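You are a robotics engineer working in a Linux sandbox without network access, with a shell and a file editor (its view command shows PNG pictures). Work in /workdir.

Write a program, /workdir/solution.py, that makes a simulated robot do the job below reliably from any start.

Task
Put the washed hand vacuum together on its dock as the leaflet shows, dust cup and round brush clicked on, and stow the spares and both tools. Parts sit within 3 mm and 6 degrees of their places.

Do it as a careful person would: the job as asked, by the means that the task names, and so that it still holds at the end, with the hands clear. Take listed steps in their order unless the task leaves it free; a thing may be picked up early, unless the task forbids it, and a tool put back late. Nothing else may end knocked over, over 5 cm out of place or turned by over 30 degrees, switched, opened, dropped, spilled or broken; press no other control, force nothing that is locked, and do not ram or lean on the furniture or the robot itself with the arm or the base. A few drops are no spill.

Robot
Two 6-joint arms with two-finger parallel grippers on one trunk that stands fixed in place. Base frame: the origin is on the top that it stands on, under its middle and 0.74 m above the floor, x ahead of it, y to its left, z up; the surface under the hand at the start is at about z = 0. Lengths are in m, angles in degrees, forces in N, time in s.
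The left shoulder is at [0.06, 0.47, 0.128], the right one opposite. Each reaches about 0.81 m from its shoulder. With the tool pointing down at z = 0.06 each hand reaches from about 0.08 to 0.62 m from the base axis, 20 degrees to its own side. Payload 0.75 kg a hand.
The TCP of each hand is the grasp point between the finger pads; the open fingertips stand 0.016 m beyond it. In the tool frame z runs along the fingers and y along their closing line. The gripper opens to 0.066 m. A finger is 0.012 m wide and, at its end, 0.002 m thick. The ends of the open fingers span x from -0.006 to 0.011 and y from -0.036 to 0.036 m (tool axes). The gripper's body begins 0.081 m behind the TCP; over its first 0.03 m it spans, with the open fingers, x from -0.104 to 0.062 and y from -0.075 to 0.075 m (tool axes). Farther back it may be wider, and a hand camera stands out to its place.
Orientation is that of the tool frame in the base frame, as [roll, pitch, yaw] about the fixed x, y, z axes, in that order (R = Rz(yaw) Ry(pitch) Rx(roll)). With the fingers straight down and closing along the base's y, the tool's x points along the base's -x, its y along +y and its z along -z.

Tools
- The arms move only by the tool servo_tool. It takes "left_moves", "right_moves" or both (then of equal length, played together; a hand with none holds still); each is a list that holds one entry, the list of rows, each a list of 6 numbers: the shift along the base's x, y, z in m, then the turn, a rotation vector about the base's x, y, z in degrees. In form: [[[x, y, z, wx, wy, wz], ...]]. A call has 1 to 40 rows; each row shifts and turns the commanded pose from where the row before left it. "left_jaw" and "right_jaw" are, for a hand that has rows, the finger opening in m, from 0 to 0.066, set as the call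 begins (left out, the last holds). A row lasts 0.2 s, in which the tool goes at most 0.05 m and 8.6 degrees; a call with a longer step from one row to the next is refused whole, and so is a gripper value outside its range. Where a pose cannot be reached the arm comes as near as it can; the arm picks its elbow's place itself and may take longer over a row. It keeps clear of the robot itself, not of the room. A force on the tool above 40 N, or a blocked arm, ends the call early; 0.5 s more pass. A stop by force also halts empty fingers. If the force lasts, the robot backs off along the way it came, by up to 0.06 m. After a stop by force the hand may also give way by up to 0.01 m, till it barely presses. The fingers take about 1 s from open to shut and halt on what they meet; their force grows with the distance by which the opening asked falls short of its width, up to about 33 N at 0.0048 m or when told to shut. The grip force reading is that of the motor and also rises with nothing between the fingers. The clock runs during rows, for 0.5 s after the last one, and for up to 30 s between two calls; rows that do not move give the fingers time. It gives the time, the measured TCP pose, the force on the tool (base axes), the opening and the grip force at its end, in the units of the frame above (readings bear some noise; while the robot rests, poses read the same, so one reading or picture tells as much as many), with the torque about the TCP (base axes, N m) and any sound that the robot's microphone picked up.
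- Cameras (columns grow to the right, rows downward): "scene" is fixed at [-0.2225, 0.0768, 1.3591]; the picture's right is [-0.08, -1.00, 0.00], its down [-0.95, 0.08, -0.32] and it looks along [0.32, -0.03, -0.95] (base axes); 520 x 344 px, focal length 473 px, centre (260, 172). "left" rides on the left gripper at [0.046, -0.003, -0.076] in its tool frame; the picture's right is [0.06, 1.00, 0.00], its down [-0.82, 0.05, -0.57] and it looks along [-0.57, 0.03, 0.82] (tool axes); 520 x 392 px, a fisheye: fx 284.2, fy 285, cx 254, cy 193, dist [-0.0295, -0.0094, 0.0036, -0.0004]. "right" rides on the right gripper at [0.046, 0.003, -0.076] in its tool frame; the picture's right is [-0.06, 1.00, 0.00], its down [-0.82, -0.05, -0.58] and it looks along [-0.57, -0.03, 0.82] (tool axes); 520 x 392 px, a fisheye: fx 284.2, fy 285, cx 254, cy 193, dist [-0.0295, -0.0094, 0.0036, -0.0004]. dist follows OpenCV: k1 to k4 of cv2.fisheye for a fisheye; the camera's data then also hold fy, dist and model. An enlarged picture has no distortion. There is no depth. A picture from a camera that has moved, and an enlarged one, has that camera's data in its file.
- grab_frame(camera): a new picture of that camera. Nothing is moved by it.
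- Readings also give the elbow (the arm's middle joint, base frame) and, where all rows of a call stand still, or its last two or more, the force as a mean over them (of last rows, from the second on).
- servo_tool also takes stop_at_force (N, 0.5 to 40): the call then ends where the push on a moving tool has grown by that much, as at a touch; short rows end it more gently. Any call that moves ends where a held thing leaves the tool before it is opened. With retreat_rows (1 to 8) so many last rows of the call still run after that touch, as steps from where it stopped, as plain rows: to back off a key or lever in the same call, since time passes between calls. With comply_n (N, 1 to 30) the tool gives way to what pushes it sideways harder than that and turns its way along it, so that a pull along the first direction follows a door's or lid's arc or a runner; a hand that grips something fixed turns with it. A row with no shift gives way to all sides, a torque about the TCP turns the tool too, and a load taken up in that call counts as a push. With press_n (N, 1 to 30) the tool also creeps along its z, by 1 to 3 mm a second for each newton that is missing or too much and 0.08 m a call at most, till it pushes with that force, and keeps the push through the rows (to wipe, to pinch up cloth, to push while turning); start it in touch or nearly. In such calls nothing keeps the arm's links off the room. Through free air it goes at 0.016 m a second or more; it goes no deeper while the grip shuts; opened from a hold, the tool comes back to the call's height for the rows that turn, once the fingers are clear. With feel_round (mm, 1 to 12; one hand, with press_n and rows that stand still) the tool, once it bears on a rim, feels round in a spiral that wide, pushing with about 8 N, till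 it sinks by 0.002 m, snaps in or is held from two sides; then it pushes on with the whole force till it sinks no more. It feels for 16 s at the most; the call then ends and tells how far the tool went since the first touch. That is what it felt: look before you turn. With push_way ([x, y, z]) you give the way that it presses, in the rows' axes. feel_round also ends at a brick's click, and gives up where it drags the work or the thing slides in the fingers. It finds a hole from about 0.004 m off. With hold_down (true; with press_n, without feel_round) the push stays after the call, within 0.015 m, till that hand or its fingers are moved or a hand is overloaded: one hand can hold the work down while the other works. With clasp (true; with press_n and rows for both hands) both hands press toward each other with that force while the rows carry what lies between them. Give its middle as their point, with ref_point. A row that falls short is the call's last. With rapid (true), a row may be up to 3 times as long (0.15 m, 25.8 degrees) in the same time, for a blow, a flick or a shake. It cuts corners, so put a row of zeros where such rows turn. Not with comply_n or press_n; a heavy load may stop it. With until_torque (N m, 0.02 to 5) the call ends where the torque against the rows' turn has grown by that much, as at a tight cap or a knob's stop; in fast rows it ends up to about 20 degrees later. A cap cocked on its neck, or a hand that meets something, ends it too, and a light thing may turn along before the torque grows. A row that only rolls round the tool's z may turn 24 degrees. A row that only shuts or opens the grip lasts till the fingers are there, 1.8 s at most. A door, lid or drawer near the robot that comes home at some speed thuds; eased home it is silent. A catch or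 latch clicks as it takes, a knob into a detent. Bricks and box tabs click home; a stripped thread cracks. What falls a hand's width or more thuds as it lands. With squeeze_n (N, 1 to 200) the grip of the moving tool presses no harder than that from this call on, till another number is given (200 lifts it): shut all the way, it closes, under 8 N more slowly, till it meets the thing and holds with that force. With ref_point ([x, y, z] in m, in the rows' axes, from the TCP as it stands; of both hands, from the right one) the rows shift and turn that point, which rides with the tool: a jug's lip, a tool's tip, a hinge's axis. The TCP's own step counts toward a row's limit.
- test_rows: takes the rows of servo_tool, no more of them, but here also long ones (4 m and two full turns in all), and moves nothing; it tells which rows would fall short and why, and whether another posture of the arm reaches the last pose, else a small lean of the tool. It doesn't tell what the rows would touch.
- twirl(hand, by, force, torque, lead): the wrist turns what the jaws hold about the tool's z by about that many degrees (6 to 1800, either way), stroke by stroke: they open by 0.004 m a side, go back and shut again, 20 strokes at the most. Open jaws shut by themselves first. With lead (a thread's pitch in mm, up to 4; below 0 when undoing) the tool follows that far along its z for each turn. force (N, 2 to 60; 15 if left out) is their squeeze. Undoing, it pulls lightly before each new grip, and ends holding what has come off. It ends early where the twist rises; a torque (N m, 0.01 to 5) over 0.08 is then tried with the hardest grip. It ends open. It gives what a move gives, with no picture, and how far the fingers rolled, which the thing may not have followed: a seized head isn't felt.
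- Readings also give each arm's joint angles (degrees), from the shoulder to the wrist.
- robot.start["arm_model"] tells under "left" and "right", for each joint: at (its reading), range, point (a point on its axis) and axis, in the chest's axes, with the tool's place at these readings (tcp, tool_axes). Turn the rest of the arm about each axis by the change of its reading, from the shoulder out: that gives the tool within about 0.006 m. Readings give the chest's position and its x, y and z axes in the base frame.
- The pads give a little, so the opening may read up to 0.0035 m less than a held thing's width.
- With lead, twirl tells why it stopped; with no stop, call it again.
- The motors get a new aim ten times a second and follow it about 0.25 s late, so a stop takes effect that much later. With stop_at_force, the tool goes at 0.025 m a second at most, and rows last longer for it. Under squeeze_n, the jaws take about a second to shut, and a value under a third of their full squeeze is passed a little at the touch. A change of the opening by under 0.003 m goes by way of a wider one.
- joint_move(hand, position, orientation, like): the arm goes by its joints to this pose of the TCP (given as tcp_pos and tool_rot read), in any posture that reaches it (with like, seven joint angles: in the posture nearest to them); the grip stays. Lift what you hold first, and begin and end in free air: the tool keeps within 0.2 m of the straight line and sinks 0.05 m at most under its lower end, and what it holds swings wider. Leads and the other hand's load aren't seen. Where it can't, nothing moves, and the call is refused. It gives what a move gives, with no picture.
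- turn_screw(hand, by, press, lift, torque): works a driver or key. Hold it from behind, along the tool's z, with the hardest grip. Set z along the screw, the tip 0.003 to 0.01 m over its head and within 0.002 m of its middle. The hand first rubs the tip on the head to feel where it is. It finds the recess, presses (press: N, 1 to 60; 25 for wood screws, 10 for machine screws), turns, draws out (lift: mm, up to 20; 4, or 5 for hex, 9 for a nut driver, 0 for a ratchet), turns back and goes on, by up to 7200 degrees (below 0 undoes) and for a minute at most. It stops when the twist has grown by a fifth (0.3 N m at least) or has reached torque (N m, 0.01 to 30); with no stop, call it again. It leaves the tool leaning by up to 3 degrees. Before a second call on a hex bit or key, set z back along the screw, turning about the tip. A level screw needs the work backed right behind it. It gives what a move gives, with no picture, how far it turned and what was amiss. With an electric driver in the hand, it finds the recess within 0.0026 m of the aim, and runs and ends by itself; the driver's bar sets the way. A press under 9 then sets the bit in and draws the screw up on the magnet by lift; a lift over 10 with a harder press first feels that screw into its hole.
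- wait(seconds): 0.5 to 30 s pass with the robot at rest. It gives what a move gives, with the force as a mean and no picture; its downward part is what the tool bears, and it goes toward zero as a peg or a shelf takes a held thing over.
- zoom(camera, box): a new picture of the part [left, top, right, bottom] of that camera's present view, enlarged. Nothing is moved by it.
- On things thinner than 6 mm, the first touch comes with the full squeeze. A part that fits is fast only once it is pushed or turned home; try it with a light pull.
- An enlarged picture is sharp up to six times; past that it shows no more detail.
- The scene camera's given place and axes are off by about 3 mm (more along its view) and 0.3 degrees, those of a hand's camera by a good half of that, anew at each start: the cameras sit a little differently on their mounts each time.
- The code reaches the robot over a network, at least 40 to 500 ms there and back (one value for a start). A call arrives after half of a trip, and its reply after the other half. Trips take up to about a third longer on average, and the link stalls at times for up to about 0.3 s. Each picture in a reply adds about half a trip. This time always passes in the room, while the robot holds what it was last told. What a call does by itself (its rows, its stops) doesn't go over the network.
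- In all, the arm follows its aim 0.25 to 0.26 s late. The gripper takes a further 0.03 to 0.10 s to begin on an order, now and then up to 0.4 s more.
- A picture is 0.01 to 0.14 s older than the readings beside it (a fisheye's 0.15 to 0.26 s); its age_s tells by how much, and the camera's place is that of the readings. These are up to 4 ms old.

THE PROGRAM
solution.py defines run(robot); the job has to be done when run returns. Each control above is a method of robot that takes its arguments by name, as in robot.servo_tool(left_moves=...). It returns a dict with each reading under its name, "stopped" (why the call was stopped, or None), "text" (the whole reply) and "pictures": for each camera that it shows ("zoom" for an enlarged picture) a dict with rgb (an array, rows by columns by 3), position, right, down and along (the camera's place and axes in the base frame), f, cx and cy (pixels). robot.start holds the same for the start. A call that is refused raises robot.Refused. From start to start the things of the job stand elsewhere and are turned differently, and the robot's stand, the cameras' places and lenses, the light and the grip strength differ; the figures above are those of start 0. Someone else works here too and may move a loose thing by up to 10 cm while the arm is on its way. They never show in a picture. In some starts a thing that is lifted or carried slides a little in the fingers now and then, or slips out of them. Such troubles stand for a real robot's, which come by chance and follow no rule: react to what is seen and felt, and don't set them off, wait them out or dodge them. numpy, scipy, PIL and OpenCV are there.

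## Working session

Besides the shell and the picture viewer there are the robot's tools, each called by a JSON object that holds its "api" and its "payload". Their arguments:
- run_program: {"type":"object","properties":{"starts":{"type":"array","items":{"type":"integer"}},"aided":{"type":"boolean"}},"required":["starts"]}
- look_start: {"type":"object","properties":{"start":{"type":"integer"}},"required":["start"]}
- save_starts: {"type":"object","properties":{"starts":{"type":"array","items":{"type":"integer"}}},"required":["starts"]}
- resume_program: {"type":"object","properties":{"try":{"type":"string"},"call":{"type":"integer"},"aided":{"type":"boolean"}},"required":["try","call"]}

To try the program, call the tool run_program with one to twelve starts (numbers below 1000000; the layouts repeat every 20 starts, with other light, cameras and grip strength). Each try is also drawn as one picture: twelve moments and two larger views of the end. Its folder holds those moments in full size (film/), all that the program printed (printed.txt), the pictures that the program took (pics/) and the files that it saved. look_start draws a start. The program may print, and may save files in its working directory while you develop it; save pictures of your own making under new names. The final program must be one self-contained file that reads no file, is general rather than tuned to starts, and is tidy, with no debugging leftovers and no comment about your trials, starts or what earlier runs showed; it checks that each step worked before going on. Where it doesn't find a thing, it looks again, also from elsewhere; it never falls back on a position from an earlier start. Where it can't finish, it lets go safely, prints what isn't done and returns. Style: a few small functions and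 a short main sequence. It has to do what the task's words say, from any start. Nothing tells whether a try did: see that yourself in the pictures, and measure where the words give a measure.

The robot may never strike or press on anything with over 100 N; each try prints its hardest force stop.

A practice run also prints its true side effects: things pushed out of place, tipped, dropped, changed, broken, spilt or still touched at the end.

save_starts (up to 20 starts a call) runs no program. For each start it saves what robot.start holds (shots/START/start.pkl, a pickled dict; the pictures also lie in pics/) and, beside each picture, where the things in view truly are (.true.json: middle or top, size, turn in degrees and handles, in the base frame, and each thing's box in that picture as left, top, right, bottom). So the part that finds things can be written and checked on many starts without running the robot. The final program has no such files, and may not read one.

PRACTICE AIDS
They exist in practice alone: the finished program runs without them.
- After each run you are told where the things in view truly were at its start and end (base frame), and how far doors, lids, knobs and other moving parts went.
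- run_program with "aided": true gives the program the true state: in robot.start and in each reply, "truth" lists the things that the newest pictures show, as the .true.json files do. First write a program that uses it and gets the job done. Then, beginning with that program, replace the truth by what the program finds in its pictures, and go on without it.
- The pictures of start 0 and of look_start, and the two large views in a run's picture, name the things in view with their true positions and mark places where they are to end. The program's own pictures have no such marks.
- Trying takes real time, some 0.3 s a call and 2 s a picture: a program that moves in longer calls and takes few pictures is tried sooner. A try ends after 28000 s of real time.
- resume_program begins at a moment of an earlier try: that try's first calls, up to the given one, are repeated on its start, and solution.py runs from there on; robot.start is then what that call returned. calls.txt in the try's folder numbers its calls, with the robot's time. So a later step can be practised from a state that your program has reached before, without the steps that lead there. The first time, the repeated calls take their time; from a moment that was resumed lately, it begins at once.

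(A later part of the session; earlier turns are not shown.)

{"api": "resume_program", "payload": {"try": "027_start153", "call": 399, "aided": true}}

```text
start 153: the program ran to its end; ended at 665 s after 28 calls; force stops 0; side effects: vac brush is still touched; picture: runs/033_start153/film.png
truly, at the start (base frame, m): charging dock middle [0.383, 0.101, 0.026], turned -91.0 degrees; motor unit middle [0.312, 0.327, 0.067], turned -90.0 degrees; scent disc middle [0.196, 0.038, 0.006], turned -12.0 degrees; pleated filter middle [0.207, 0.222, 0.028], turned 148.0 degrees; mesh guard middle [0.485, -0.072, 0.026], turned -174.0 degrees; spare battery middle [0.241, 0.15, 0.031], turned 69.0 degrees; pleated filter middle [0.251, -0.006, 0.028], turned 103.0 degrees; crevice tool middle [0.414, -0.124, 0.058], turned -169.0 degrees; upholstery tool middle [0.467, -0.25, 0.03], turned -129.0 degrees; dust cup middle [0.46, 0.348, 0.053], turned -54.0 degrees; round dusting brush middle [0.293, -0.232, 0.028], turned 158.0 degrees; leaflet middle [0.623, 0.125, 0.133], turned -91.0 degrees
truly, at the end (base frame, m): charging dock middle [0.383, 0.101, 0.026], turned -91.0 degrees; motor unit middle [0.383, 0.101, 0.075], turned -114.0 degrees; pleated filter middle [0.207, 0.222, 0.028], turned 148.0 degrees; mesh guard middle [0.383, 0.099, 0.167], turned -164.0 degrees; spare battery middle [0.241, 0.15, 0.031], turned 69.0 degrees; crevice tool middle [0.414, -0.124, 0.058], turned -169.0 degrees; upholstery tool middle [0.467, -0.25, 0.03], turned -129.0 degrees; dust cup middle [0.382, 0.101, 0.186], turned -82.0 degrees; round dusting brush middle [0.382, 0.101, 0.247], turned 170.0 degrees; leaflet middle [0.623, 0.125,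 0.133], turned -91.0 degrees

sq 8
[0 0 0] 10   [0, 0]; [0 4 0] 10   [1, 1]; [-1 13 -2] 9   [3, 3]; [ 0  2 -2] 9   [0, 0]; [  1 -13  -2] 10   [4, 4]; [ 3 -4 -5] 8   [1, 1]; [ 7  0 -5] 8   [2, 2]; [-5  1 -6] 7   [1, 1]; [-2  0 -7] 7   [1, 1]; 
sq 14
[-2  1 -7] 12   [1, 1]; [ 0  4 -7] 12   [0, 0]; [ 0 11 -7] 13   [2, 2]; [-1  3 -7] 13   [1, 1]; [  0 -11  -7] 13   [3, 3]; [ 2 -3 -8] 13   [1, 1]; [ 6  0 -7] 12   [1, 1]; [-5  0 -8] 12   [1, 1]; [-3  0 -8] 13   [1, 1]; 
sq 200
[-2  1 -8] 30   [1, 1]; [ 0  3 -8] 31   [0, 0]; [ 0 10 -8] 31   [2, 2]; [-1  2 -8] 32   [0, 0]; [  0 -11  -8] 31   [3, 3]; [ 2 -4 -8] 30   [1, 1]; [ 6 -1 -8] 30   [1, 1]; [-4  1 -8] 30   [1, 1]; [-1  1 -8] 31   [0, 0];
```

{"api": "resume_program", "payload": {"try": "027_start158", "call": 373, "aided": true}}

```text
start 158: the program ran to its end; ended at 709 s after 28 calls; force stops 0; side effects: vac brush is still touched; picture: runs/034_start158/film.png
truly, at the start (base frame, m): charging dock middle [0.385, 0.028, 0.026], turned -79.0 degrees; motor unit middle [0.307, 0.24, 0.067], turned -93.0 degrees; scent disc middle [0.196, -0.053, 0.006], turned 37.0 degrees; pleated filter middle [0.242, 0.303, 0.028], turned -60.0 degrees; mesh guard middle [0.239, 0.011, 0.026], turned -165.0 degrees; spare battery middle [0.097, -0.055, 0.031], turned -57.0 degrees; pleated filter middle [0.399, 0.249, 0.028], turned 55.0 degrees; crevice tool middle [0.232, -0.13, 0.058], turned -141.0 degrees; upholstery tool middle [0.342, -0.234, 0.03], turned 78.0 degrees; dust cup middle [0.121, 0.156, 0.053], turned 91.0 degrees; round dusting brush middle [0.201, 0.097, 0.028], turned 15.0 degrees; leaflet middle [0.586, 0.042, 0.133], turned -90.0 degrees
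truly, at the end (base frame, m): charging dock middle [0.385, 0.028, 0.026], turned -79.0 degrees; motor unit middle [0.384, 0.028, 0.075], turned -96.0 degrees; scent disc middle [0.384, 0.027, 0.123], turned 89.0 degrees; pleated filter middle [0.242, 0.303, 0.028], turned -60.0 degrees; mesh guard middle [0.383, 0.026, 0.167], turned -140.0 degrees; spare battery middle [0.097, -0.055, 0.031], turned -57.0 degrees; pleated filter middle [0.384, 0.026, 0.157], turned 69.0 degrees; crevice tool middle [0.232, -0.13, 0.058], turned -141.0 degrees; upholstery tool middle [0.342, -0.234, 0.03], turned 78.0 degrees; dust cup middle [0.383, 0.027, 0.186], turned 155.0 degrees; round dusting brush middle [0.383, 0.027, 0.247], turned 145.0 degrees; leaflet middle [0.586, 0.042, 0.133], turned -90.0 degrees

sq 8
[-1  0  0] 10   [0, 0]; [-2  4  0] 9   [1, 1]; [-3 12  0] 9   [2, 2]; [-1  3 -1] 9   [0, 0]; [  1 -11   0] 10   [3, 3]; [-1 -2 -1] 10   [1, 1]; [ 4  0 -2] 10   [1, 1]; [-6  1 -1] 9   [1, 1]; [-4  2 -2] 10   [1, 1]; 
sq 14
[-3  1 -1] 14   [1, 1]; [-2  4 -2] 15   [0, 0]; [-4 10 -1] 14   [2, 2]; [-2  3 -2] 15   [0, 0]; [  0 -11  -1] 15   [3, 3]; [-1 -3 -2] 14   [1, 1]; [ 4 -2 -2] 15   [1, 1]; [-7 -1 -2] 15   [2, 2]; [-4  1 -2] 15   [1, 1]; 
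sq 200
[-4  1 -2] 29   [1, 1]; [-2  3 -2] 30   [0, 0]; [-4 10 -2] 30   [2, 2]; [-2  2 -2] 30   [0, 0]; [  1 -11  -2] 30   [3, 3]; [ 0 -3 -2] 30   [1, 1]; [ 4 -1 -2] 30   [1, 1]; [-6  0 -2] 30   [1, 1]; [-4  1 -2] 29   [1, 1];
```

```bash
cd /workdir/dev; wc -l src/*.py; cat src/d_arm.py
```

```text
   66 src/a_geom.py
  178 src/b_shapes.py
  186 src/c_view.py
  307 src/d_arm.py
  384 src/e_plan.py
  319 src/f_survey.py
  279 src/g_skill.py
  129 src/h_main.py
 1848 total

# ---------------------------------------------------------------- arms

OPEN = 66 * MM
PAD = np.array([2.5, 0, 8]) * MM
FINGER_ROWS = [(0, 5.4, 0.6, 0.05), (50, 16.2, 9.2, 0.05)]
FINGER_END = Shape(Solid(FINGER_ROWS, spacing=1))
FINGER = Shape(Solid(FINGER_ROWS + [(59, 18, 11, 0.05), (68, 27, 12, 0.05), (78, 28, 12, 0.05),
                                    (95, 19, 12, 0.05)]))

# An arm's errors: of the six joint readings, of its foot's place, and a rest at the tool (shift and
# turn) that holds only near the present posture.
ERROR_MEAN = np.r_[0, 0.25 * DEG, np.zeros(6), 3.5 * MM, np.zeros(6)]
ERROR_DOUBT = np.diag(np.r_[np.array([1, 0.4, 0.4, 3.2, 1.4, 2.7]) * DEG,
                            np.array([8, 8, 2, 2, 2, 2]) * MM, np.full(3, 0.6 * DEG)] ** 2)
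REST = np.arange(15) >= 9


class Trouble(Exception):
    """A step did not work out; lost is a thing whose place is no longer known."""

    def __init__(self, message, lost=None):
        super().__init__(message)
        self.lost = lost


class Slip(Trouble):
    """The held part has left the fingers."""


def gripper_balls(opening):
    """Balls (x, y, z, radius) that fill the hand, in the tool frame; the fingers come first."""
    finger = [(3, 1, 13, 3.5), (4, 3, 5, 5), (5, 4.5, -4, 6), (6, 7, -15, 8), (7, 10, -28, 11),
              (9, 14, -42, 13), (18, 17, -57, 14), (8, 18, -70, 14)]
    balls = [(2.5 + i * x, j * (y + opening / MM / 2), z, r)
             for x, y, z, r in finger for i in (-1, 1) for j in (-1, 1)]
    balls += [(x, y, -90, 17) for x in (-6, 11) for y in np.linspace(-65, 65, 8)]
    balls += [(-3, 0, z, 37) for z in range(-118, -205, -28)]
    balls += [(54, 0, -82, 13), (35, 0, -86, 9), (-50, 0, -128, 22)]
    balls += [(x, y, z, 22) for x, z in ((-72, -127), (-93, -121)) for y in (-8, 8)]
    return np.array(balls) * MM


def about(axis, angles):
    return Rotation.from_euler(axis, angles).as_matrix()


def lever(arm):
    """Turns a small motion of a body into the same motion told for a point that lies arm farther."""
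    return np.block([[np.eye(3), np.cross(arm, np.eye(3))], [np.zeros((3, 3)), np.eye(3)]])


def doubt_moved(doubt, arm):
    return lever(arm) @ doubt @ lever(arm).T


def give(q):
    """How far the joints sag under the arm's weight, and how far friction holds them back."""
    upper, fore, hand = np.sin(np.cumsum(q[[1, 2, 4]]))
    weight = np.array([0, 0.6 * upper + 0.4 * fore + 0.1 * hand, fore + 0.25 * hand, 0, hand, 0])
    return (weight * [0, 1.8, 0.35, 0, 0.3, 0] * DEG,
            (abs(weight) * [0, 0.95, 0, 0, 0, 0] + [0.16, 0.45, 0.45, 0.1, 0.17, 0.15]) * DEG)


class Arm:
    """One arm. It keeps track of how its true pose differs from the readings (error, doubt),
    of the joint angles that its motors are told (aim) and of how far they fall short (trim).
    It is adrift while the aim is only roughly known, as after a move that was cut short."""

    def __init__(self, robot, name, team):
        self.robot, self.name, self.team = robot, name, team
        model = robot.start['arm_model'][name]
        joints = np.array([*model['point'][1:6:2], model['tcp']])
        self.shoulder = joints[0] + robot.start['chest position']
        self.lengths = norm(np.diff(joints, axis=0))
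        self.error, self.doubt = ERROR_MEAN, ERROR_DOUBT.copy()
        self.load = self.grip = self.first_grip = self.held_width = self.empty_trim = None
        self.clicked, self.adrift, self.free_height = False, False, 0
        self.read(robot.start)
        self.aim, self.trim = self.q - give(self.q)[0] / 2, np.array([0, 0.4, 0, 0, 0, 0]) * DEG
        zero = (self.q - np.delete(model['at'], 2) * DEG) * [0, 1, 1, 0, 0, 0]
        self.low, self.high = np.delete(model['range'], 2, axis=0).T * DEG + zero
        self.low[[2, 4]] = 12 * DEG, 6 * DEG
        self.lens = View(robot.start['pictures'][name])
        self.mount = self.find_mount(self.lens)
        self.lens.frame = self.mount @ inv(self.reading) @ self.lens.frame

    def read(self, reply):
        self.reading = pose(reply[self.name + '_tcp_pos'])
        self.reading[:3, :3] = about('xyz', np.array(reply[self.name + '_tool_rot']) * DEG)
        self.q = self.solve(self.reading[None])[0]
        self.opening = reply[self.name + '_opening']
        self.force = np.array(reply[self.name + '_wrist_force'])  #D
        self.place_tool()

    def place_tool(self):
        self.tool = self.posture(self.q[None])[0][0]
        if self.load:
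            self.load.T = self.tool @ self.grip

    @property
    def other(self):
        return self.team[self is self.team[0]]

    def fingers(self, shape):
        return [(shape, pose([PAD[0], side * (self.opening / 2 + 0.6 * MM), 16 * MM],
                             [np.pi + side * 11.8 * DEG, 0, 0])) for side in (1, -1)]

    def find_mount(self, view):
        """How far the camera sits off its given place on the tool, from where it sees the fingers."""
        fit = locate(view, self.fingers(FINGER_END), self.reading, doubt_of(2, 2, 0.15, 0.15), tries=[2])
        return inv(fit.T) @ self.reading if fit.score > 0.35 else np.eye(4)

    def look(self, at=None):
        """A picture from the hand; if points are given, one that is enlarged to show them."""
        view = snap(self.robot, self.name, None if at is None else self.lens.box(carry(inv(self.tool), at)))
        view.frame = self.tool @ self.mount @ inv(self.reading) @ view.frame
        view.blockers = [(shape, inv(view.frame) @ self.tool @ place) for shape, place in self.fingers(FINGER)]
        view.balls = self.other.body()
        return view

    def rates(self, T):
        """How a pose that rides on the tool changes with each of the arm's errors."""
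        poses = self.posture(self.q + 1e-5 * np.eye(6))[0]
        joints = np.array([step_between(self.tool, S) for S in poses]).T / 1e-5
        return lever((T - self.tool)[:3, 3]) @ np.c_[joints, np.eye(6, 3), np.eye(6)]

    def doubt_at(self, T):
        return self.rates(T) @ self.doubt @ self.rates(T).T

    def loosen(self, T, doubt):
        self.doubt[9:, 9:] += doubt_moved(doubt, (self.tool - T)[:3, 3])

    def correct(self, seeming, true, doubt):
        """Take in that what seemed to this arm to have one pose truly has another, within a doubt."""
        before, tool = self.doubt_at(true), true @ inv(seeming) @ self.tool
        gain = self.doubt @ self.rates(true).T @ inv(before)
        self.doubt = self.doubt - gain @ (before - doubt) @ gain.T
        self.error = self.error + gain @ step_between(seeming, true)
        self.place_tool()
        self.error[REST] += step_between(self.tool, tool)
        self.place_tool()

    def solve(self, poses):
        """Joint angles for read poses; a pose out of reach gets a straight elbow."""
        upper, fore, hand = self.lengths
        wrist = poses[:, :3, 3] - hand * poses[:, :3, 2] - self.shoulder
        waist = np.arctan2(wrist[:, 1], wrist[:, 0])
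        elbow = np.arccos(np.clip((norm(wrist) ** 2 - upper ** 2 - fore ** 2) / (2 * upper * fore), -1, 1))
        lift = (np.arctan2(norm(wrist[:, :2]), wrist[:, 2])
                - np.arctan2(fore * np.sin(elbow), upper + fore * np.cos(elbow)))
        M = about('ZY', np.c_[waist, lift + elbow]).transpose(0, 2, 1) @ poses[:, :3, :3]
        return np.c_[waist, lift, elbow, np.arctan2(M[:, 1, 2], M[:, 0, 2]),
                     np.arccos(M[:, 2, 2].clip(-1, 1)), np.arctan2(M[:, 2, 1], -M[:, 2, 0])]

    def joints_for(self, poses):
        """Joint readings for true poses."""
        poses = np.array(poses)
        poses[:, :3, :3] = pose(turn=-self.error[12:])[:3, :3] @ poses[:, :3, :3]
        poses[:, :3, 3] -= self.error[6:9] + self.error[9:12]
        return self.solve(poses) - self.error[:6]

    def forward(self, q):
        """Read poses, elbows and wrists for rows of joint angles."""
        upper, fore, hand = self.lengths
        elbow = self.shoulder + upper * about('ZY', q[:, :2])[:, :, 2]
        forearm = about('ZY', np.c_[q[:, 0], q[:, 1] + q[:, 2]])
        wrist = elbow + fore * forearm[:, :, 2]
        poses = np.tile(np.eye(4), (len(q), 1, 1))
        poses[:, :3, :3] = forearm @ about('ZYZ', q[:, 3:])
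        poses[:, :3, 3] = wrist + hand * poses[:, :3, 2]
        return poses, elbow, wrist

    def posture(self, q):
        """True poses, elbows and wrists for rows of joint readings."""
        poses, elbow, wrist = self.forward(q + self.error[:6])
        shift = self.error[6:9] + self.error[9:12]
        poses[:, :3, :3] = pose(turn=self.error[12:])[:3, :3] @ poses[:, :3, :3]
        poses[:, :3, 3] += shift
        return poses, elbow + shift, wrist + shift

    def leeway(self, q):
        return np.minimum(q - self.low, self.high - q).min(axis=1)

    def balls(self, q, hand):
        """For rows of joint angles, the balls of the hand given and those that fill the forearm."""
        poses, elbow, wrist = self.posture(q)
        centres = np.hstack([hand[:, :3] @ poses[:, :3, :3].transpose(0, 2, 1) + poses[:, None, :3, 3],
                             wrist[:, None] + np.linspace(0.1, 1, 8)[:, None] * (elbow - wrist)[:, None]])
        radii = np.r_[hand[:, 3], [0.04] * 3, [0.058] * 3, [0.07] * 2]
        return np.dstack([centres, np.tile(radii, (len(q), 1))])

    def body(self):
        """Balls that fill the whole arm as it stands."""
        upper = about('ZY', self.q[:2] - [0, 11.3 * DEG])[:, 2] * np.linspace(0.02, 0.3, 15)[:, None]
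        return np.vstack([self.balls(self.q[None], gripper_balls(self.opening))[0],
                          np.c_[self.shoulder + upper, [0.05] * 3 + [0.037] * 9 + [0.052] * 3]])

    def send(self, rows, **options):
        """One call of the servo."""
        before = self.q
        reply = self.robot.servo_tool(**{self.name + '_moves': [np.round(rows, 6).tolist()]}, **options)
        for arm in self.team:
            arm.read(reply)
            arm.clicked |= 'snap' in str(reply.get('heard'))
        kept = np.exp(-abs(self.q - before).max() / (40 * DEG) * REST)
        self.error = self.error * kept
        self.doubt = self.doubt * np.outer(kept, kept) + ERROR_DOUBT * (1 - kept ** 2)
        self.place_tool()
        reply['short'] = bool(reply['stopped']) or 'out of reach' in reply['text']
        if reply['short']:
            self.aim, self.adrift = self.q - give(self.q)[0] + self.trim, True
        if self.load and (self.opening < 0.7 * self.held_width or 'left the tool' in str(reply['stopped'])):
            part = self.unload()
            self.set_jaw(self.held_width)
            raise Slip(f'the {part.kind} slipped out of the fingers', part)
        return reply

    def load_with(self, part):
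        self.grip = self.first_grip = inv(self.tool) @ part.T
        self.load, self.held_width, self.empty_trim, self.clicked = part, self.opening, self.trim, False

    def unload(self):
        part, self.load, self.trim = self.load, None, self.empty_trim
        return part

    def drive(self, aims, rest=1, **options):
        """Tell the motors a series of joint angles, then rest for some rows."""
        rows = np.vstack([rows_through(self.forward(np.array([self.aim, *aims]))[0]), np.zeros((rest, 6))])
        self.aim = aims[-1]
        for first in range(0, len(rows), 40):
            reply = self.send(rows[first:first + 40], **options)
            if reply['short']:
                break
        return reply

    def follow(self, path, pace=25 * MM, free=True, **options):
        """Go along a path of joint angles, leading each joint by what it gives.
        In free air, what is left over at the end sets the trim or the aim right."""
        path = np.vstack([self.q, path])
        size = np.maximum(norm(np.diff(self.forward(path)[0][:, :3, 3], axis=0)) / pace,
                          abs(np.diff(path, axis=0)).max(axis=1) / (8 * DEG))
        clock = np.r_[0, np.cumsum(size + 1e-9)]
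        ticks = np.linspace(0, clock[-1], int(clock[-1]) + 2)
        path = np.array([np.interp(ticks, clock, joint) for joint in path.T]).T
        sag, band = give(self.q)
        side, aims = np.clip((self.aim - self.trim + sag - self.q) / band, -0.8, 0.8), []
        for before, q in zip(path, path[1:]):
            sag, band = give(q)
            side = np.clip(side + (q - before) / (0.05 * band + 0.04 * DEG), -1, 1)
            aims.append(q - sag + band * side + self.trim)
        reply = self.drive(aims, 3 if pace > 10 * MM else 1, **options)
        miss = path[-1] - self.q
        if free and reply['short'] and abs(miss).max() > DEG:
            raise Trouble('the arm fell short of its goal')
        if free and not reply['short']:
            if self.adrift or abs(miss).max() > 2 * DEG:
                self.aim, self.adrift = self.aim - miss, False
            else:
                self.trim = np.clip(self.trim + 0.3 * miss / max(1, abs(miss).max() / DEG), -3 * DEG, 3 * DEG)
            log('follow', len(aims), step_between(self.forward(path[-1:])[0][0], self.reading) / [MM, MM, MM, DEG, DEG, DEG], self.trim / DEG, side[1:3])  #D
        return reply

    def line(self, start, end):
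        """Joint angles along the straight way between two true poses."""
        step = step_between(start, end)
        count = int(max(norm(step[:3]) / (8 * MM), norm(step[3:]) / (4 * DEG))) + 1
        return self.joints_for([moved(start, step * (i + 1) / count) for i in range(count)])

    def go(self, T, pace=15 * MM, **options):
        path = self.line(self.tool, T)
        if self.leeway(path)[-1] < -5 * DEG or abs(np.diff([self.q, *path], axis=0)).max() > 1:
            raise Trouble('the pose is out of reach')
        return self.follow(path, pace, **options)

    def settle(self, T, within, tries=3, point=PAD):
        """Go to T till a point of the tool is within (sideways, up or down) of its place."""
        for _ in range(tries):
            miss = carry(T, point) - carry(self.tool, point)
            turn = norm(step_between(self.tool, T)[3:])
            if norm(miss[:2]) < within[0] and abs(miss[2]) < within[1] and turn < DEG:
                return
            self.go(T)

    def retreat(self):
        """Back off from work that has failed: straight up with a part, else up and away."""
        way = UP if self.load else unit(UP - self.tool[:3, 2])
        rise, self.free_height = self.free_height - self.tool[2, 3], 0
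        if rise > 12 * MM:
            self.go(moved(self.tool, way * rise / way[2]), 6 * MM)

    def set_jaw(self, opening):
        opening = float(min(opening, OPEN))
        for _ in range(3 if opening else 1):
            if abs(self.opening - opening) > 2 * MM:
                self.send(np.zeros((1, 6)), **{self.name + '_jaw': opening})


def rows_through(poses):
    """Servo rows that lead through poses."""
    rows = []
    for A, B in zip(poses, poses[1:]):
        row = step_between(A, B) / [1, 1, 1, DEG, DEG, DEG]
        count = int(max(norm(row[:3]) / 0.049, norm(row[3:]) / 8.5)) + 1
        rows += [row / count] * count
    return np.array(rows)
```

```bash
cd /workdir/dev; cat src/g_skill.py
```

```text
# ---------------------------------------------------------------- seeing from the hands

SEEN, WELL_SEEN = 0.29, 0.35
SLACK, FIRST_SLACK, WIDE_SLACK = doubt_of(0.7, 0.7, 0.25, 0.25), doubt_of(4, 2, 0.5, 2), doubt_of(10, 10, 6, 3)
SLIP_DOUBT = np.diag(np.array([3 * MM, 0.8 * MM, 3 * MM, 2 * DEG, 5 * DEG, 2 * DEG]) ** 2)


def locate_things(world, view, things, doubt, guess=None):
    """Fit things as one body; the fit gives the pose of the first."""
    anchor = things[0].T
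    return locate(view, [(thing.shape, inv(anchor) @ thing.T) for thing in things],
                  anchor if guess is None else guess, doubt, world.placed(things))


def sight(world, arm, view, things, slack=SLACK):
    """Set an arm's error right by things in its view. Tells whether they were seen."""
    known = things[0].T
    arm.loosen(known, slack)
    fit = locate_things(world, view, things, arm.doubt_at(known))
    log(' sight', arm.name, things[0].kind, fit.score, fit.count, dd(known, fit.T), sd(fit.spread))  #D
    if fit.score > SEEN:
        arm.correct(fit.T, known, fit.spread)
        view.frame = known @ inv(fit.T) @ view.frame
    return fit.score > SEEN


def must_sight(world, arm, view, things, slack=SLACK):
    if not sight(world, arm, view, things, slack):
        raise Trouble(f'the {things[0].kind} is not where it was', world.one('dock') if things[0].step else things[0])


def blur(view, T, across, along):
    """The doubt that stays in any fit: so many mm across the line of sight and along it."""
    ray = np.r_[unit(T[:3, 3] - view.frame[:3, 3]), 0, 0, 0]
    return doubt_of(across, across, 0.5, 0.5) + np.outer(ray, ray) * (along * MM) ** 2


def check_grip(world, arm, view):
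    """Find how the part lies in the fingers, where it may have slid or swung. Gives the doubt about that."""
    def merit(fit):
        return fit.score - norm(step_between(part.T, fit.T) * [3, 3, 3, 0.2, 0.2, 0.2])

    part, pad, axes = arm.load, arm.tool @ pose(PAD), np.kron(np.eye(2), arm.tool[:3, :3])
    doubt = doubt_moved(axes @ SLIP_DOUBT @ axes.T, (part.T - pad)[:3, 3])
    slid = [moved(arm.tool @ arm.first_grip, -UP * slide) for slide in (0, 0.01, 0.02)]
    fit = max((locate_things(world, view, [part], doubt, T) for T in [part.T, *slid]), key=merit)
    if fit.score < WELL_SEEN:
        swung = [pad @ pose(turn=[0, swing * DEG, 0]) @ inv(pad) @ part.T for swing in (-30, -15, 15, 30)]
        fit = max(fit, *(locate_things(world, view, [part], doubt, T) for T in swung), key=merit)
    log(' grip', fit.score, fit.count, dd(part.T, fit.T), sd(fit.spread))  #D
    if fit.score < SEEN:
        return doubt
    part.T, arm.grip = fit.T, inv(arm.tool) @ fit.T
    return fit.spread + blur(view, part.T, 0.4, 1.5)


def watch(world, arm, part, step, doubt):
    """Fit a part in an enlarged picture that also shows the things it is to sit on."""
    guides = world.guides(step)
    top = guides[0].T[2, 3] + guides[0].shape.height - part.T[2, 3]
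    view = arm.look(around(part.T, 0.04, top - 0.05, max(top + 0.03, min(part.shape.height, 0.065))))
    must_sight(world, arm, view, guides)
    fit = locate_things(world, view, [part], doubt)
    log(' watch', fit.score, fit.count, dd(part.T, fit.T), sd(fit.spread), 'ray', unit(part.T[:3, 3] - view.frame[:3, 3]))  #D
    fit.spread = fit.spread + arm.doubt_at(part.T) + blur(view, part.T, 0.15, 2)
    return fit


def measure(world, arm, step):
    """Find the held part's pose over its seat with the cameras of both hands."""
    part, view = arm.load, arm.look()
    in_hand = check_grip(world, arm, view)
    sight(world, arm, view, world.guides(step))
    for slack in (in_hand, WIDE_SLACK):
        arm.loosen(part.T, slack)
        doubt = arm.doubt_at(part.T)
        fit = watch(world, arm.other, part, step, doubt + doubt_of(2, 2, 1.5, 1.5))
        if fit.score > SEEN:
            gain = doubt @ inv(doubt + fit.spread)
            arm.correct(part.T, moved(part.T, gain @ step_between(part.T, fit.T)), doubt - gain @ doubt)
            return
    raise Trouble(f'the {part.kind} is not seen at its seat')


def seems_home(world, arm, part, step):
    """Whether an arm's camera shows that a part is in its place."""
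    goal, fit = world.goal(step), watch(world, arm, part, step, doubt_of(2, 2, 2, 3))
    miss = (fit.T - goal)[:3, 3]
    twist = 0 if part.shape.round else np.arcsin(abs(np.sin(yaw_of(fit.T) - yaw_of(goal))))
    near = miss @ np.linalg.solve(fit.spread[:3, :3] + np.eye(3) * (2.5 * MM) ** 2, miss) < 1
    log('END', dd(goal, fit.T), near, tru(part.kind))  #D
    return fit.score > WELL_SEEN and near and max(lean_of(fit.T), twist) < 4.5 * DEG


# ---------------------------------------------------------------- handling

def approach(world, arm, T, opening, part):
    """Bring the tool to a pose at a part, by the sight of that part."""
    park(world, arm.other)
    arm.set_jaw(opening)
    travel(world, arm, backed_off(T))
    for back, slack in ((35 * MM, FIRST_SLACK), (12 * MM, 4 * SLACK), (0, SLACK), (0, SLACK)):
        view = arm.look(None if back else around(part.T, part.shape.radius + 6 * MM, 0, part.shape.height))
        must_sight(world, arm, view, [part], slack)
        arm.settle(backed_off(T, back), (2.5 * MM, 3 * MM) if back else (1.2 * MM, MM))
        log('at', dd(T, arm.tool), tru(part.kind))  #D
        if norm((backed_off(T, back) - arm.tool)[:3, 3]) > 8 * MM:
            raise Trouble(f'the hand does not get to the {part.kind}')


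def grasp(world, part, hold):
    arm, T = hold.arm, part.T @ hold.pose
    approach(world, arm, T, hold.opening, part)
    arm.set_jaw(0)
    log('closed', arm.opening / MM, dd(T, arm.tool), arm.force)  #D
    if abs(arm.opening - hold.width + MM) > 5 * MM:
        arm.set_jaw(hold.opening)
        raise Trouble(f'the fingers missed the {part.kind}', part)
    arm.load_with(part)


def take(world, part, hold):
    """Pick a part up, clear of what it sits in."""
    arm = hold.arm
    rise = max([25 * MM] + [(below.T - part.T)[2, 3] + below.shape.height for below in world.under(part.T)])
    grasp(world, part, hold)
    arm.go(moved(arm.tool, UP * (rise + 15 * MM)), 8 * MM)
    check_grip(world, arm, arm.look())
    log('lifted', arm.opening / MM, dd(inv(hold.pose), arm.grip), tru(part.kind))  #D


def holding_at(arm, goal, height):
    """The tool's pose that puts the held part so high over a goal."""
    return moved(goal, UP * height) @ inv(arm.grip)


def height_over(part, goal):
    return part.T[2, 3] - goal[2, 3]


def lower(arm, goal, end, lag=4.5 * MM):
    """Let the held part down to a height over the goal. Gives False where it meets something first."""
    asked = got = height_over(arm.load, goal)
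    while asked > end:
        asked = max(end, min(asked - MM, got - lag - 0.5 * MM), asked - 4 * MM)
        stopped = arm.go(holding_at(arm, goal, asked), 2.5 * MM, free=False)['short']
        before, got = got, height_over(arm.load, goal)
        log('  down', asked / MM, dd(goal, arm.load.T), arm.force)  #D
        if stopped or arm.clicked or got - asked > lag and before - got < 0.7 * MM:
            return False
    return True


def press(arm, goal):
    if not arm.clicked:
        lower(arm, goal, -20 * MM, 12 * MM)


def line_up(world, arm, step, goal, rim):
    """Bring the held part's foot to the middle of its seat, just over the rim."""
    for height in (9, 7, 6):
        arm.settle(holding_at(arm, goal, rim + height * MM), (1.2 * MM, 2 * MM), 2, arm.grip[:3, 3])
        measure(world, arm, step)
        miss = step_between(goal, arm.load.T)
        log('over', dd(goal, arm.load.T), tru(arm.load.kind))  #D
        if norm(miss[:2]) < 2 * MM and norm(miss[3:]) < 1.5 * DEG:
            break
    for height in (5, 2.5):
        arm.settle(holding_at(arm, goal, rim + height * MM), (height * 0.2 * MM, 1.5 * MM), 4, arm.grip[:3, 3])
    log('lined', dd(goal, arm.load.T))  #D


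def let_go(arm):
    """Ease the push, open the fingers and back off."""
    T = arm.tool
    arm.unload()
    arm.go(T, free=False)
    arm.set_jaw(arm.opening + 14 * MM)
    log('opened', dd(T, arm.tool))  #D
    arm.go(backed_off(T, 12 * MM), 5 * MM)
    arm.go(backed_off(T), 10 * MM)


def set_down(world, arm, spot):
    """Put the held part on the table."""
    travel(world, arm, holding_at(arm, spot, 35 * MM))
    view = arm.look()
    check_grip(world, arm, view)
    take_bearings(world, arm, view)
    arm.settle(holding_at(arm, spot, 18 * MM), (2 * MM, 1.5 * MM))
    if lower(arm, spot, -25 * MM):
        raise Trouble('the table was not felt')
    arm.load.T, arm.load.doubtful = spot, arm.load.doubtful or lean_of(spot) > 10 * DEG
    let_go(arm)


def put_aside(world, arm):
    """Stand the held part in the open, or else lay it down so that it can be stood up next."""
    costs, spots = places_aside(world, arm, arm.load, arm.grip, arm.held_width)
    if not len(spots):
        raise Trouble(f'there is no room for the {arm.load.kind}')
    if lean_of(spots[0]) > 10 * DEG:
        costs += righting_costs(world, arm.load, spots).clip(None, 30)
    set_down(world, arm, spots[costs.argmin()])


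def bring_over(world, arm, step, goal, rims):
    """Carry the held part to its seat, and have the other hand look on from the side."""
    part, watcher = arm.load, arm.other
    travel(world, arm, holding_at(arm, goal, rims[0] + 30 * MM))
    sight(world, arm, arm.look(), world.on_dock(), FIRST_SLACK)
    gap = around(goal, part.shape.radius, rims[-1] + MM, rims[0] + 20 * MM)
    watcher.set_jaw(OPEN)
    travel(world, watcher, viewpoint(world, watcher, gap, [part, world.one('dock'), *world.under(goal)]))
    must_sight(world, watcher, watcher.look(), world.on_dock(), FIRST_SLACK)
    measure(world, arm, step)
    arm.settle(holding_at(arm, goal, rims[0] + 16 * MM), (3 * MM, 3 * MM), 2, arm.grip[:3, 3])


def insert(world, arm, step, goal, rims):
    """Lower the held part into its seat, lifting it and aiming anew whenever it lands on a rim."""
    part, rim = arm.load, rims[0]
    for _ in range(8):
        line_up(world, arm, step, goal, rim)
        if rim > rims[-1] and lower(arm, goal, rims[-1] + 8 * MM):
            rim = rims[-1]
            continue
        lower(arm, goal, (step.drop or -8) * MM)
        if step.clicks and height_over(part, goal) < 5 * MM:
            press(arm, goal)
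        if arm.clicked:
            return
        measure(world, arm, step)
        log('in?', dd(goal, part.T), arm.force, tru(part.kind))  #D
        if height_over(part, goal) < (step.drop + 2.5) * MM:
            if step.clicks:
                press(arm, goal)
            return
    loose = next((below for below in world.under(goal)[-1:] if below.step.drop), None)
    raise Trouble(f'the {part.kind} does not go in', loose)


def seat(world, arm, step, goal):
    """Put the held part into its place, let go, and see that it stays there."""
    part, rims = arm.load, [(rim - step.home) * MM for rim in step.rims]
    bring_over(world, arm, step, goal, rims)
    with suppress(Slip):
        insert(world, arm, step, goal, rims)
    part.T, part.doubtful = goal, True
    let_go(arm)
    if not (arm.clicked if step.clicks else any(seems_home(world, eye, part, step) for eye in (arm.other, arm))):
        raise Trouble(f'the {part.kind} is not home yet')
    world.accept(part, step)


def flatten(world, part, step):
    """Sweep the shut fingertips over a disc that has tipped in its well, so that it lies flat."""
    goal, low_side = world.goal(step), unit(part.T[:3, 2] * np.sign(part.T[2, 2]) * [1, 1, 0])
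    top = (carry(part.T, part.shape.edges[:, :3])[:, 2].max() - goal[2, 3]) / MM
    start = pose(goal[:3, 3] + 7 * MM * low_side, UP * np.arctan2(low_side[1], low_side[0]))
    poses = [start @ grip_pose(max(top, 20) + 1, heading, tilt) for heading in (90, 270) for tilt in (-15, 0, 15)]
    costs = {arm: pose_costs(world, arm, poses, 0, 30 * MM, [part, *world.under(goal)]) for arm in world.arms}
    arm = min(costs, key=lambda arm: costs[arm].min())
    if np.isinf(costs[arm]).all():
        raise Trouble(f'the {part.kind} is out of reach')
    T = poses[costs[arm].argmin()]
    log('flatten', arm.name, costs[arm], top, low_side)  #D
    approach(world, arm, T, MM, world.guides(step)[0])
    for along, up in ((14, 0), (7, 15)):
        arm.go(moved(T, (up * UP - along * low_side) * MM), 3 * MM, free=False)
        log(' swept', dd(T, arm.tool), arm.force, arm.look() and tru(part.kind))  #D
    arm.go(backed_off(arm.tool, 50 * MM))
    arm.set_jaw(OPEN)
    part.T = goal
    if not seems_home(world, arm, part, step):
        raise Trouble(f'the {part.kind} does not lie flat yet')
    world.accept(part, step)
```

```bash
cd /workdir/dev; cat src/h_main.py; cat build.py; cat tests/repress.py; cat tests/resume.inc; cat z_dev.py 2>/dev/null || cat src/z_dev.py
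```

```text
# ---------------------------------------------------------------- the job

# The leaflet's steps. Lengths are in mm in the dock's frame: x along the dock, the height of the
# part's foot when home, the heights at which it meets a rim, and how far it is left to slide by itself.
Step = namedtuple('Step', 'name kind guides x home rims clicks drop', defaults=(False, 0))
STEPS = [
    Step('motor unit', 'motor', ['dock'], 0, 8, [32]),
    Step('scent disc', 'disc', ['motor'], 0, 117, [141], drop=19.5),
    Step('filter', 'filter', ['motor'], 0, 129, [141]),
    Step('mesh guard', 'guard', ['motor'], 0, 141, [184]),
    Step('dust cup', 'cup', ['motor'], 0, 133, [193, 141], clicks=True),
    Step('round brush', 'brush', ['cup', 'motor'], 0, 218, [238], clicks=True),
    Step('spare battery', 'battery', ['dock'], -66, 8, [32]),
    Step('spare filter', 'filter', ['dock'], -122, 8, [32, 20]),
    Step('crevice tool', 'crevice', ['dock'], 64, 32, [52]),
    Step('upholstery tool', 'upholstery', ['dock'], 116, 32, [52]),
]
ROUNDS = 14


def plan_move(world, parts, step):
    """The easiest part to use, where to bring it next (its seat, or a better spot on the table),
    and the holds at both ends."""
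    goal = world.goal(step)
    puts = holds(world, parts[0], goal, (step.rims[0] - step.home + 30) * MM)
    takes, part = min(((holds(world, part, part.T), part) for part in parts), key=lambda t: best_pair(t[0], puts)[0])
    (cost, first, last), stop = best_pair(takes, puts), None
    log('=====', step.kind, cost, first.arm.name, first.width, 180 - lean_of(first.pose) / DEG)  #D
    if cost > 5 and min(hold.cost for hold in takes) < cost - 2:
        for point, yaw in product(free_spots(world, part, part.shape.radius), [0] if part.shape.round else range(0, 180, 45)):
            there = holds(world, part, pose(point) @ turned(yaw))
            leg = best_pair(takes, there)
            total = leg[0] + best_pair(there, puts)[0] + 2
            if total < cost:
                cost, stop, (_, first, last) = total, pose(point) @ turned(yaw), leg
        log('staged', cost, first.arm.name, first.width, 180 - lean_of(first.pose) / DEG, None if stop is None else stop[:3, 3])  #D
    return part, stop, first if cost < np.inf else None, last


def fetch(world, part):
    """Pick up a part that has fallen or stands awkwardly, and put it down in the open."""
    best = (np.inf, None)
    for hold in odd_holds(world, part):
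        if hold.cost < best[0] - 3:
            cost = hold.cost + places_aside(world, hold.arm, part, inv(hold.pose), hold.width)[0][0]
            best = min(best, (cost, hold), key=lambda option: option[0])
    if best[1] is None:
        raise Trouble(f'the {part.kind} is out of reach')
    log('fetch', part.kind, best[0], best[1].cost, best[1].arm.name, best[1].width, best[1].opening, 180 - lean_of(best[1].pose) / DEG, 180 - lean_of(part.T @ best[1].pose) / DEG)  #D
    take(world, part, best[1])
    put_aside(world, best[1].arm)


def sort_out(world, part, step):
    """Look at a part that may rest in any way. Accept it if it is home or stands, else stand it up."""
    at_seat = norm((part.T - world.goal(step))[:3, 3]) < 20 * MM
    if at_seat and seems_home(world, look_closer(world, part.bounds(-5 * MM), 0.2)[0], part, step):
        if step.clicks:
            hold = min(holds(world, part, part.T), key=lambda hold: hold.cost)
            grasp(world, part, hold)
            press(hold.arm, part.T)
            let_go(hold.arm)
        world.accept(part, step)
        return
    inspect(world, part)
    if lean_of(part.T) < 6 * DEG and abs(part.T[2, 3]) < 4 * MM:
        part.T, part.doubtful = pose(part.T[:3, 3] * [1, 1, 0], UP * yaw_of(part.T)), False
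    elif step.drop and norm(part.middle - world.goal(step)[:3, 3]) < 20 * MM:
        flatten(world, part, step)
    else:
        fetch(world, part)


def advance(world):
    """Do the next thing that the first open step needs."""
    step = world.next_step()
    parts = [thing for thing in world.things if thing.kind == step.kind and not thing.step]
    if not parts or not world.one('dock'):
        raise Trouble(f'the {"dock" if parts else step.name} is not to be seen')
    for part in parts:
        if part.doubtful:
            sort_out(world, part, step)
        if part.doubtful or part.step:
            return
    part, stop, first, last = plan_move(world, parts, step)
    if first is None:
        fetch(world, part)
        return
    take(world, part, first)
    if stop is None:
        seat(world, first.arm, step, world.goal(step) @ last.pose @ inv(first.pose))
    else:
        set_down(world, first.arm, stop @ last.pose @ inv(first.pose))


def clear_hands(world):
    """Put down whatever is still held, and take the hands away."""
    for arm in world.arms:
        if arm.load:
            put_aside(world, arm)
        park(world, arm)


def attempt(world, action):
    """Do something, and tell whether it worked."""
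    try:
        action(world)
    except (Trouble, world.robot.Refused) as trouble:
        print(f'Setback: {trouble}.')
        log('TROUBLE', trouble)  #D
        world.lose(getattr(trouble, 'lost', None))
        world.tried += [arm.tool for arm in world.arms]
        return False
    return True


def run(robot):
    world, rounds = World(robot), []
    while rounds.count(world.next_step()) < ROUNDS:
        rounds.append(world.next_step())
        if attempt(world, survey) and attempt(world, clear_hands):
            if not world.open_steps():
                print('The hand vacuum is together on its dock, and the spares and tools are stowed.')
                return
            attempt(world, advance)
    attempt(world, clear_hands)
    print('Not done:', ', '.join(step.name for step in world.open_steps()) or 'the last check')
import sys,glob,re
src=''.join(open(f).read() for f in sorted(glob.glob('/workdir/dev/src/[a-y]_*.py')))
mode=sys.argv[1]
if mode=='final':
    src=''.join(l for l in src.splitlines(True) if not l.rstrip().endswith('#D'))
else:
    if mode!='dev': src+='\n'+open('/workdir/dev/tests/resume.inc').read()+'\n'+open('/workdir/dev/tests/%s.py'%mode).read()
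    src+=open('/workdir/dev/z_dev.py').read()
compile(src,'solution.py','exec')
open('/workdir/solution.py','w').write(src); print(len(src.splitlines()),'lines')
def run(robot):
    st = 158 if robot.start['t'] > 640 else 154
    world = resumed(robot, st)
    for i in (0, 4, 5): world.accept(world.one(STEPS[i].kind), STEPS[i])
    park_both(world)
    cup = world.one('cup'); found = []
    for arm, tilt, h in product(world.arms, range(-30, 81, 10), (50, 64)):
        poses = [grip_pose(h, heading, tilt) for heading in headings(None)]
        cost = pose_costs(world, arm, [cup.T @ G for G in poses], OPEN, 0, [cup, world.one('motor')])
        if cost.min() < 999: print(arm.name[0], tilt, h, round(cost.min()), end=' | ')
        found.append(Hold(cost.min(), arm, 54 * MM, OPEN, poses[cost.argmin()]))
    hold = min(found, key=lambda h: h.cost); arm = hold.arm
    grasp(world, cup, hold)
    press(arm, world.goal(STEPS[4]))
    print('clicked', arm.clicked, arm.force, tru('cup'))
    let_go(arm)
def resumed(robot, start):
    import pickle
    robot.start = pickle.load(open('/workdir/shots/%d/start.pkl' % start, 'rb'))
    for k, p in robot.start['pictures'].items(): p['tag'] = '000_' + k
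    world = World(robot)
    reply = robot.wait(seconds=0.5)
    for arm in world.arms:
        arm.read(reply); arm.aim, arm.adrift = arm.q - give(arm.q)[0] + arm.trim, True
    world.look()
    for t in truth_things(_S.truth):
        world.put(next(x for x in world.lost if x.kind == t.kind), t.T)
    return world

import pickle as _pickle, time as _time, traceback as _tb
np.set_printoptions(precision=2, suppress=True, linewidth=200)
NAMES={'charging dock':'dock','motor unit':'motor','scent disc':'disc','pleated filter':'filter','mesh guard':'guard','spare battery':'battery','crevice tool':'crevice','upholstery tool':'upholstery','dust cup':'cup','round dusting brush':'brush','leaflet':'leaflet'}
class _S: t0=_time.time(); cap=3600; n=0; t=0; truth=[]; lines=[]; fits=[]; calls=[]; kept=[]
def log(*a):
    s=' '.join('%.2f'%x if isinstance(x,float) else str(x) for x in a)
    with open('log.txt','a') as f: f.write('%d t%.0f %s\n'%(_S.n,_S.t,s))
def keep(*a): _S.kept.append((_S.n,)+a)
def tpose(t): return pose([t['centre'][0],t['centre'][1],t['foot_top_z'][0]],[0,0,t['yaw']*DEG])
def truth_things(tr):
    return [Thing(NAMES[t['name']],tpose(t)) for t in tr if t['name'] in NAMES]
def tru(kind):
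    return ' | '.join('%s xyz %s yaw %s tilt %s foot %s'%(kind,np.round(np.array(t['centre'])*1000).astype(int).tolist(),t['yaw'],t['tilt'],round(t['foot_top_z'][0]*1000)) for t in _S.truth if NAMES.get(t['name'])==kind)
class _Proxy:
    def __init__(s,r):
        s.r=r; s.start=r.start; s.Refused=r.Refused; _S.truth=r.start.get('truth') or []
        for k,p in (r.start.get('pictures') or {}).items(): p['tag']='000_'+k
    def __getattr__(s,name):
        def f(**kw):
            _S.n+=1
            if _time.time()-_S.t0>_S.cap: raise RuntimeError('time cap')
            r=getattr(s.r,name)(**kw)
            _S.t=r.get('t',_S.t) or _S.t
            if r.get('truth'): _S.truth=r['truth']
            for k,p in (r.get('pictures') or {}).items(): p['tag']='%03d_%s'%(_S.n,k)
            _S.calls.append((_S.n,name,kw,{k:v for k,v in r.items() if k!='pictures'}))
            if r.get('stopped'): log('STOPPED',r['stopped'])
            for k in r:
                if 'heard' in k and r[k]: log('SOUND',k,r[k])
            return r
        return f
_vinit=View.__init__
def _vi(s,p,*a,**k): _vinit(s,p,*a,**k); s.tag=p.get('tag')
View.__init__=_vi
def _names(L):
    N={id(v):k for k,v in [*SHAPES.items(),*[(k,v) for k,v in globals().items() if isinstance(v,Shape)]]}
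    return [(N.get(id(a)),b) for a,b in L]
_locate=locate
def locate(view,things,guess,doubt,others=(),*k,**kw):
    fit=_locate(view,things,guess,doubt,others,*k,**kw)
    _S.fits.append(dict(tag=view.tag,frame=view.frame.copy(),things=_names(things),guess=guess,doubt=doubt,others=_names(others),blockers=_names(view.blockers),balls=getattr(view,'balls',None),T=fit.T,score=fit.score,spread=fit.spread,count=fit.count,truth=_S.truth,k=k))
    return fit
_run=run
def run(robot):
    t0=_time.time()
    try: _run(_Proxy(robot))
    except Exception:
        log(_tb.format_exc()); print(_tb.format_exc()[-600:])
    finally:
        _pickle.dump(dict(fits=_S.fits,calls=_S.calls,kept=_S.kept),open('out.pkl','wb'))
        print('calls',_S.n,'sim',round(_S.t),'real',round(_time.time()-t0),'cpu',round(_time.process_time()))
def dd(A,B): return step_between(A,B)/[MM,MM,MM,DEG,DEG,DEG]
def sd(C): return np.sqrt(abs(C.diagonal()))/[MM,MM,MM,DEG,DEG,DEG]
```

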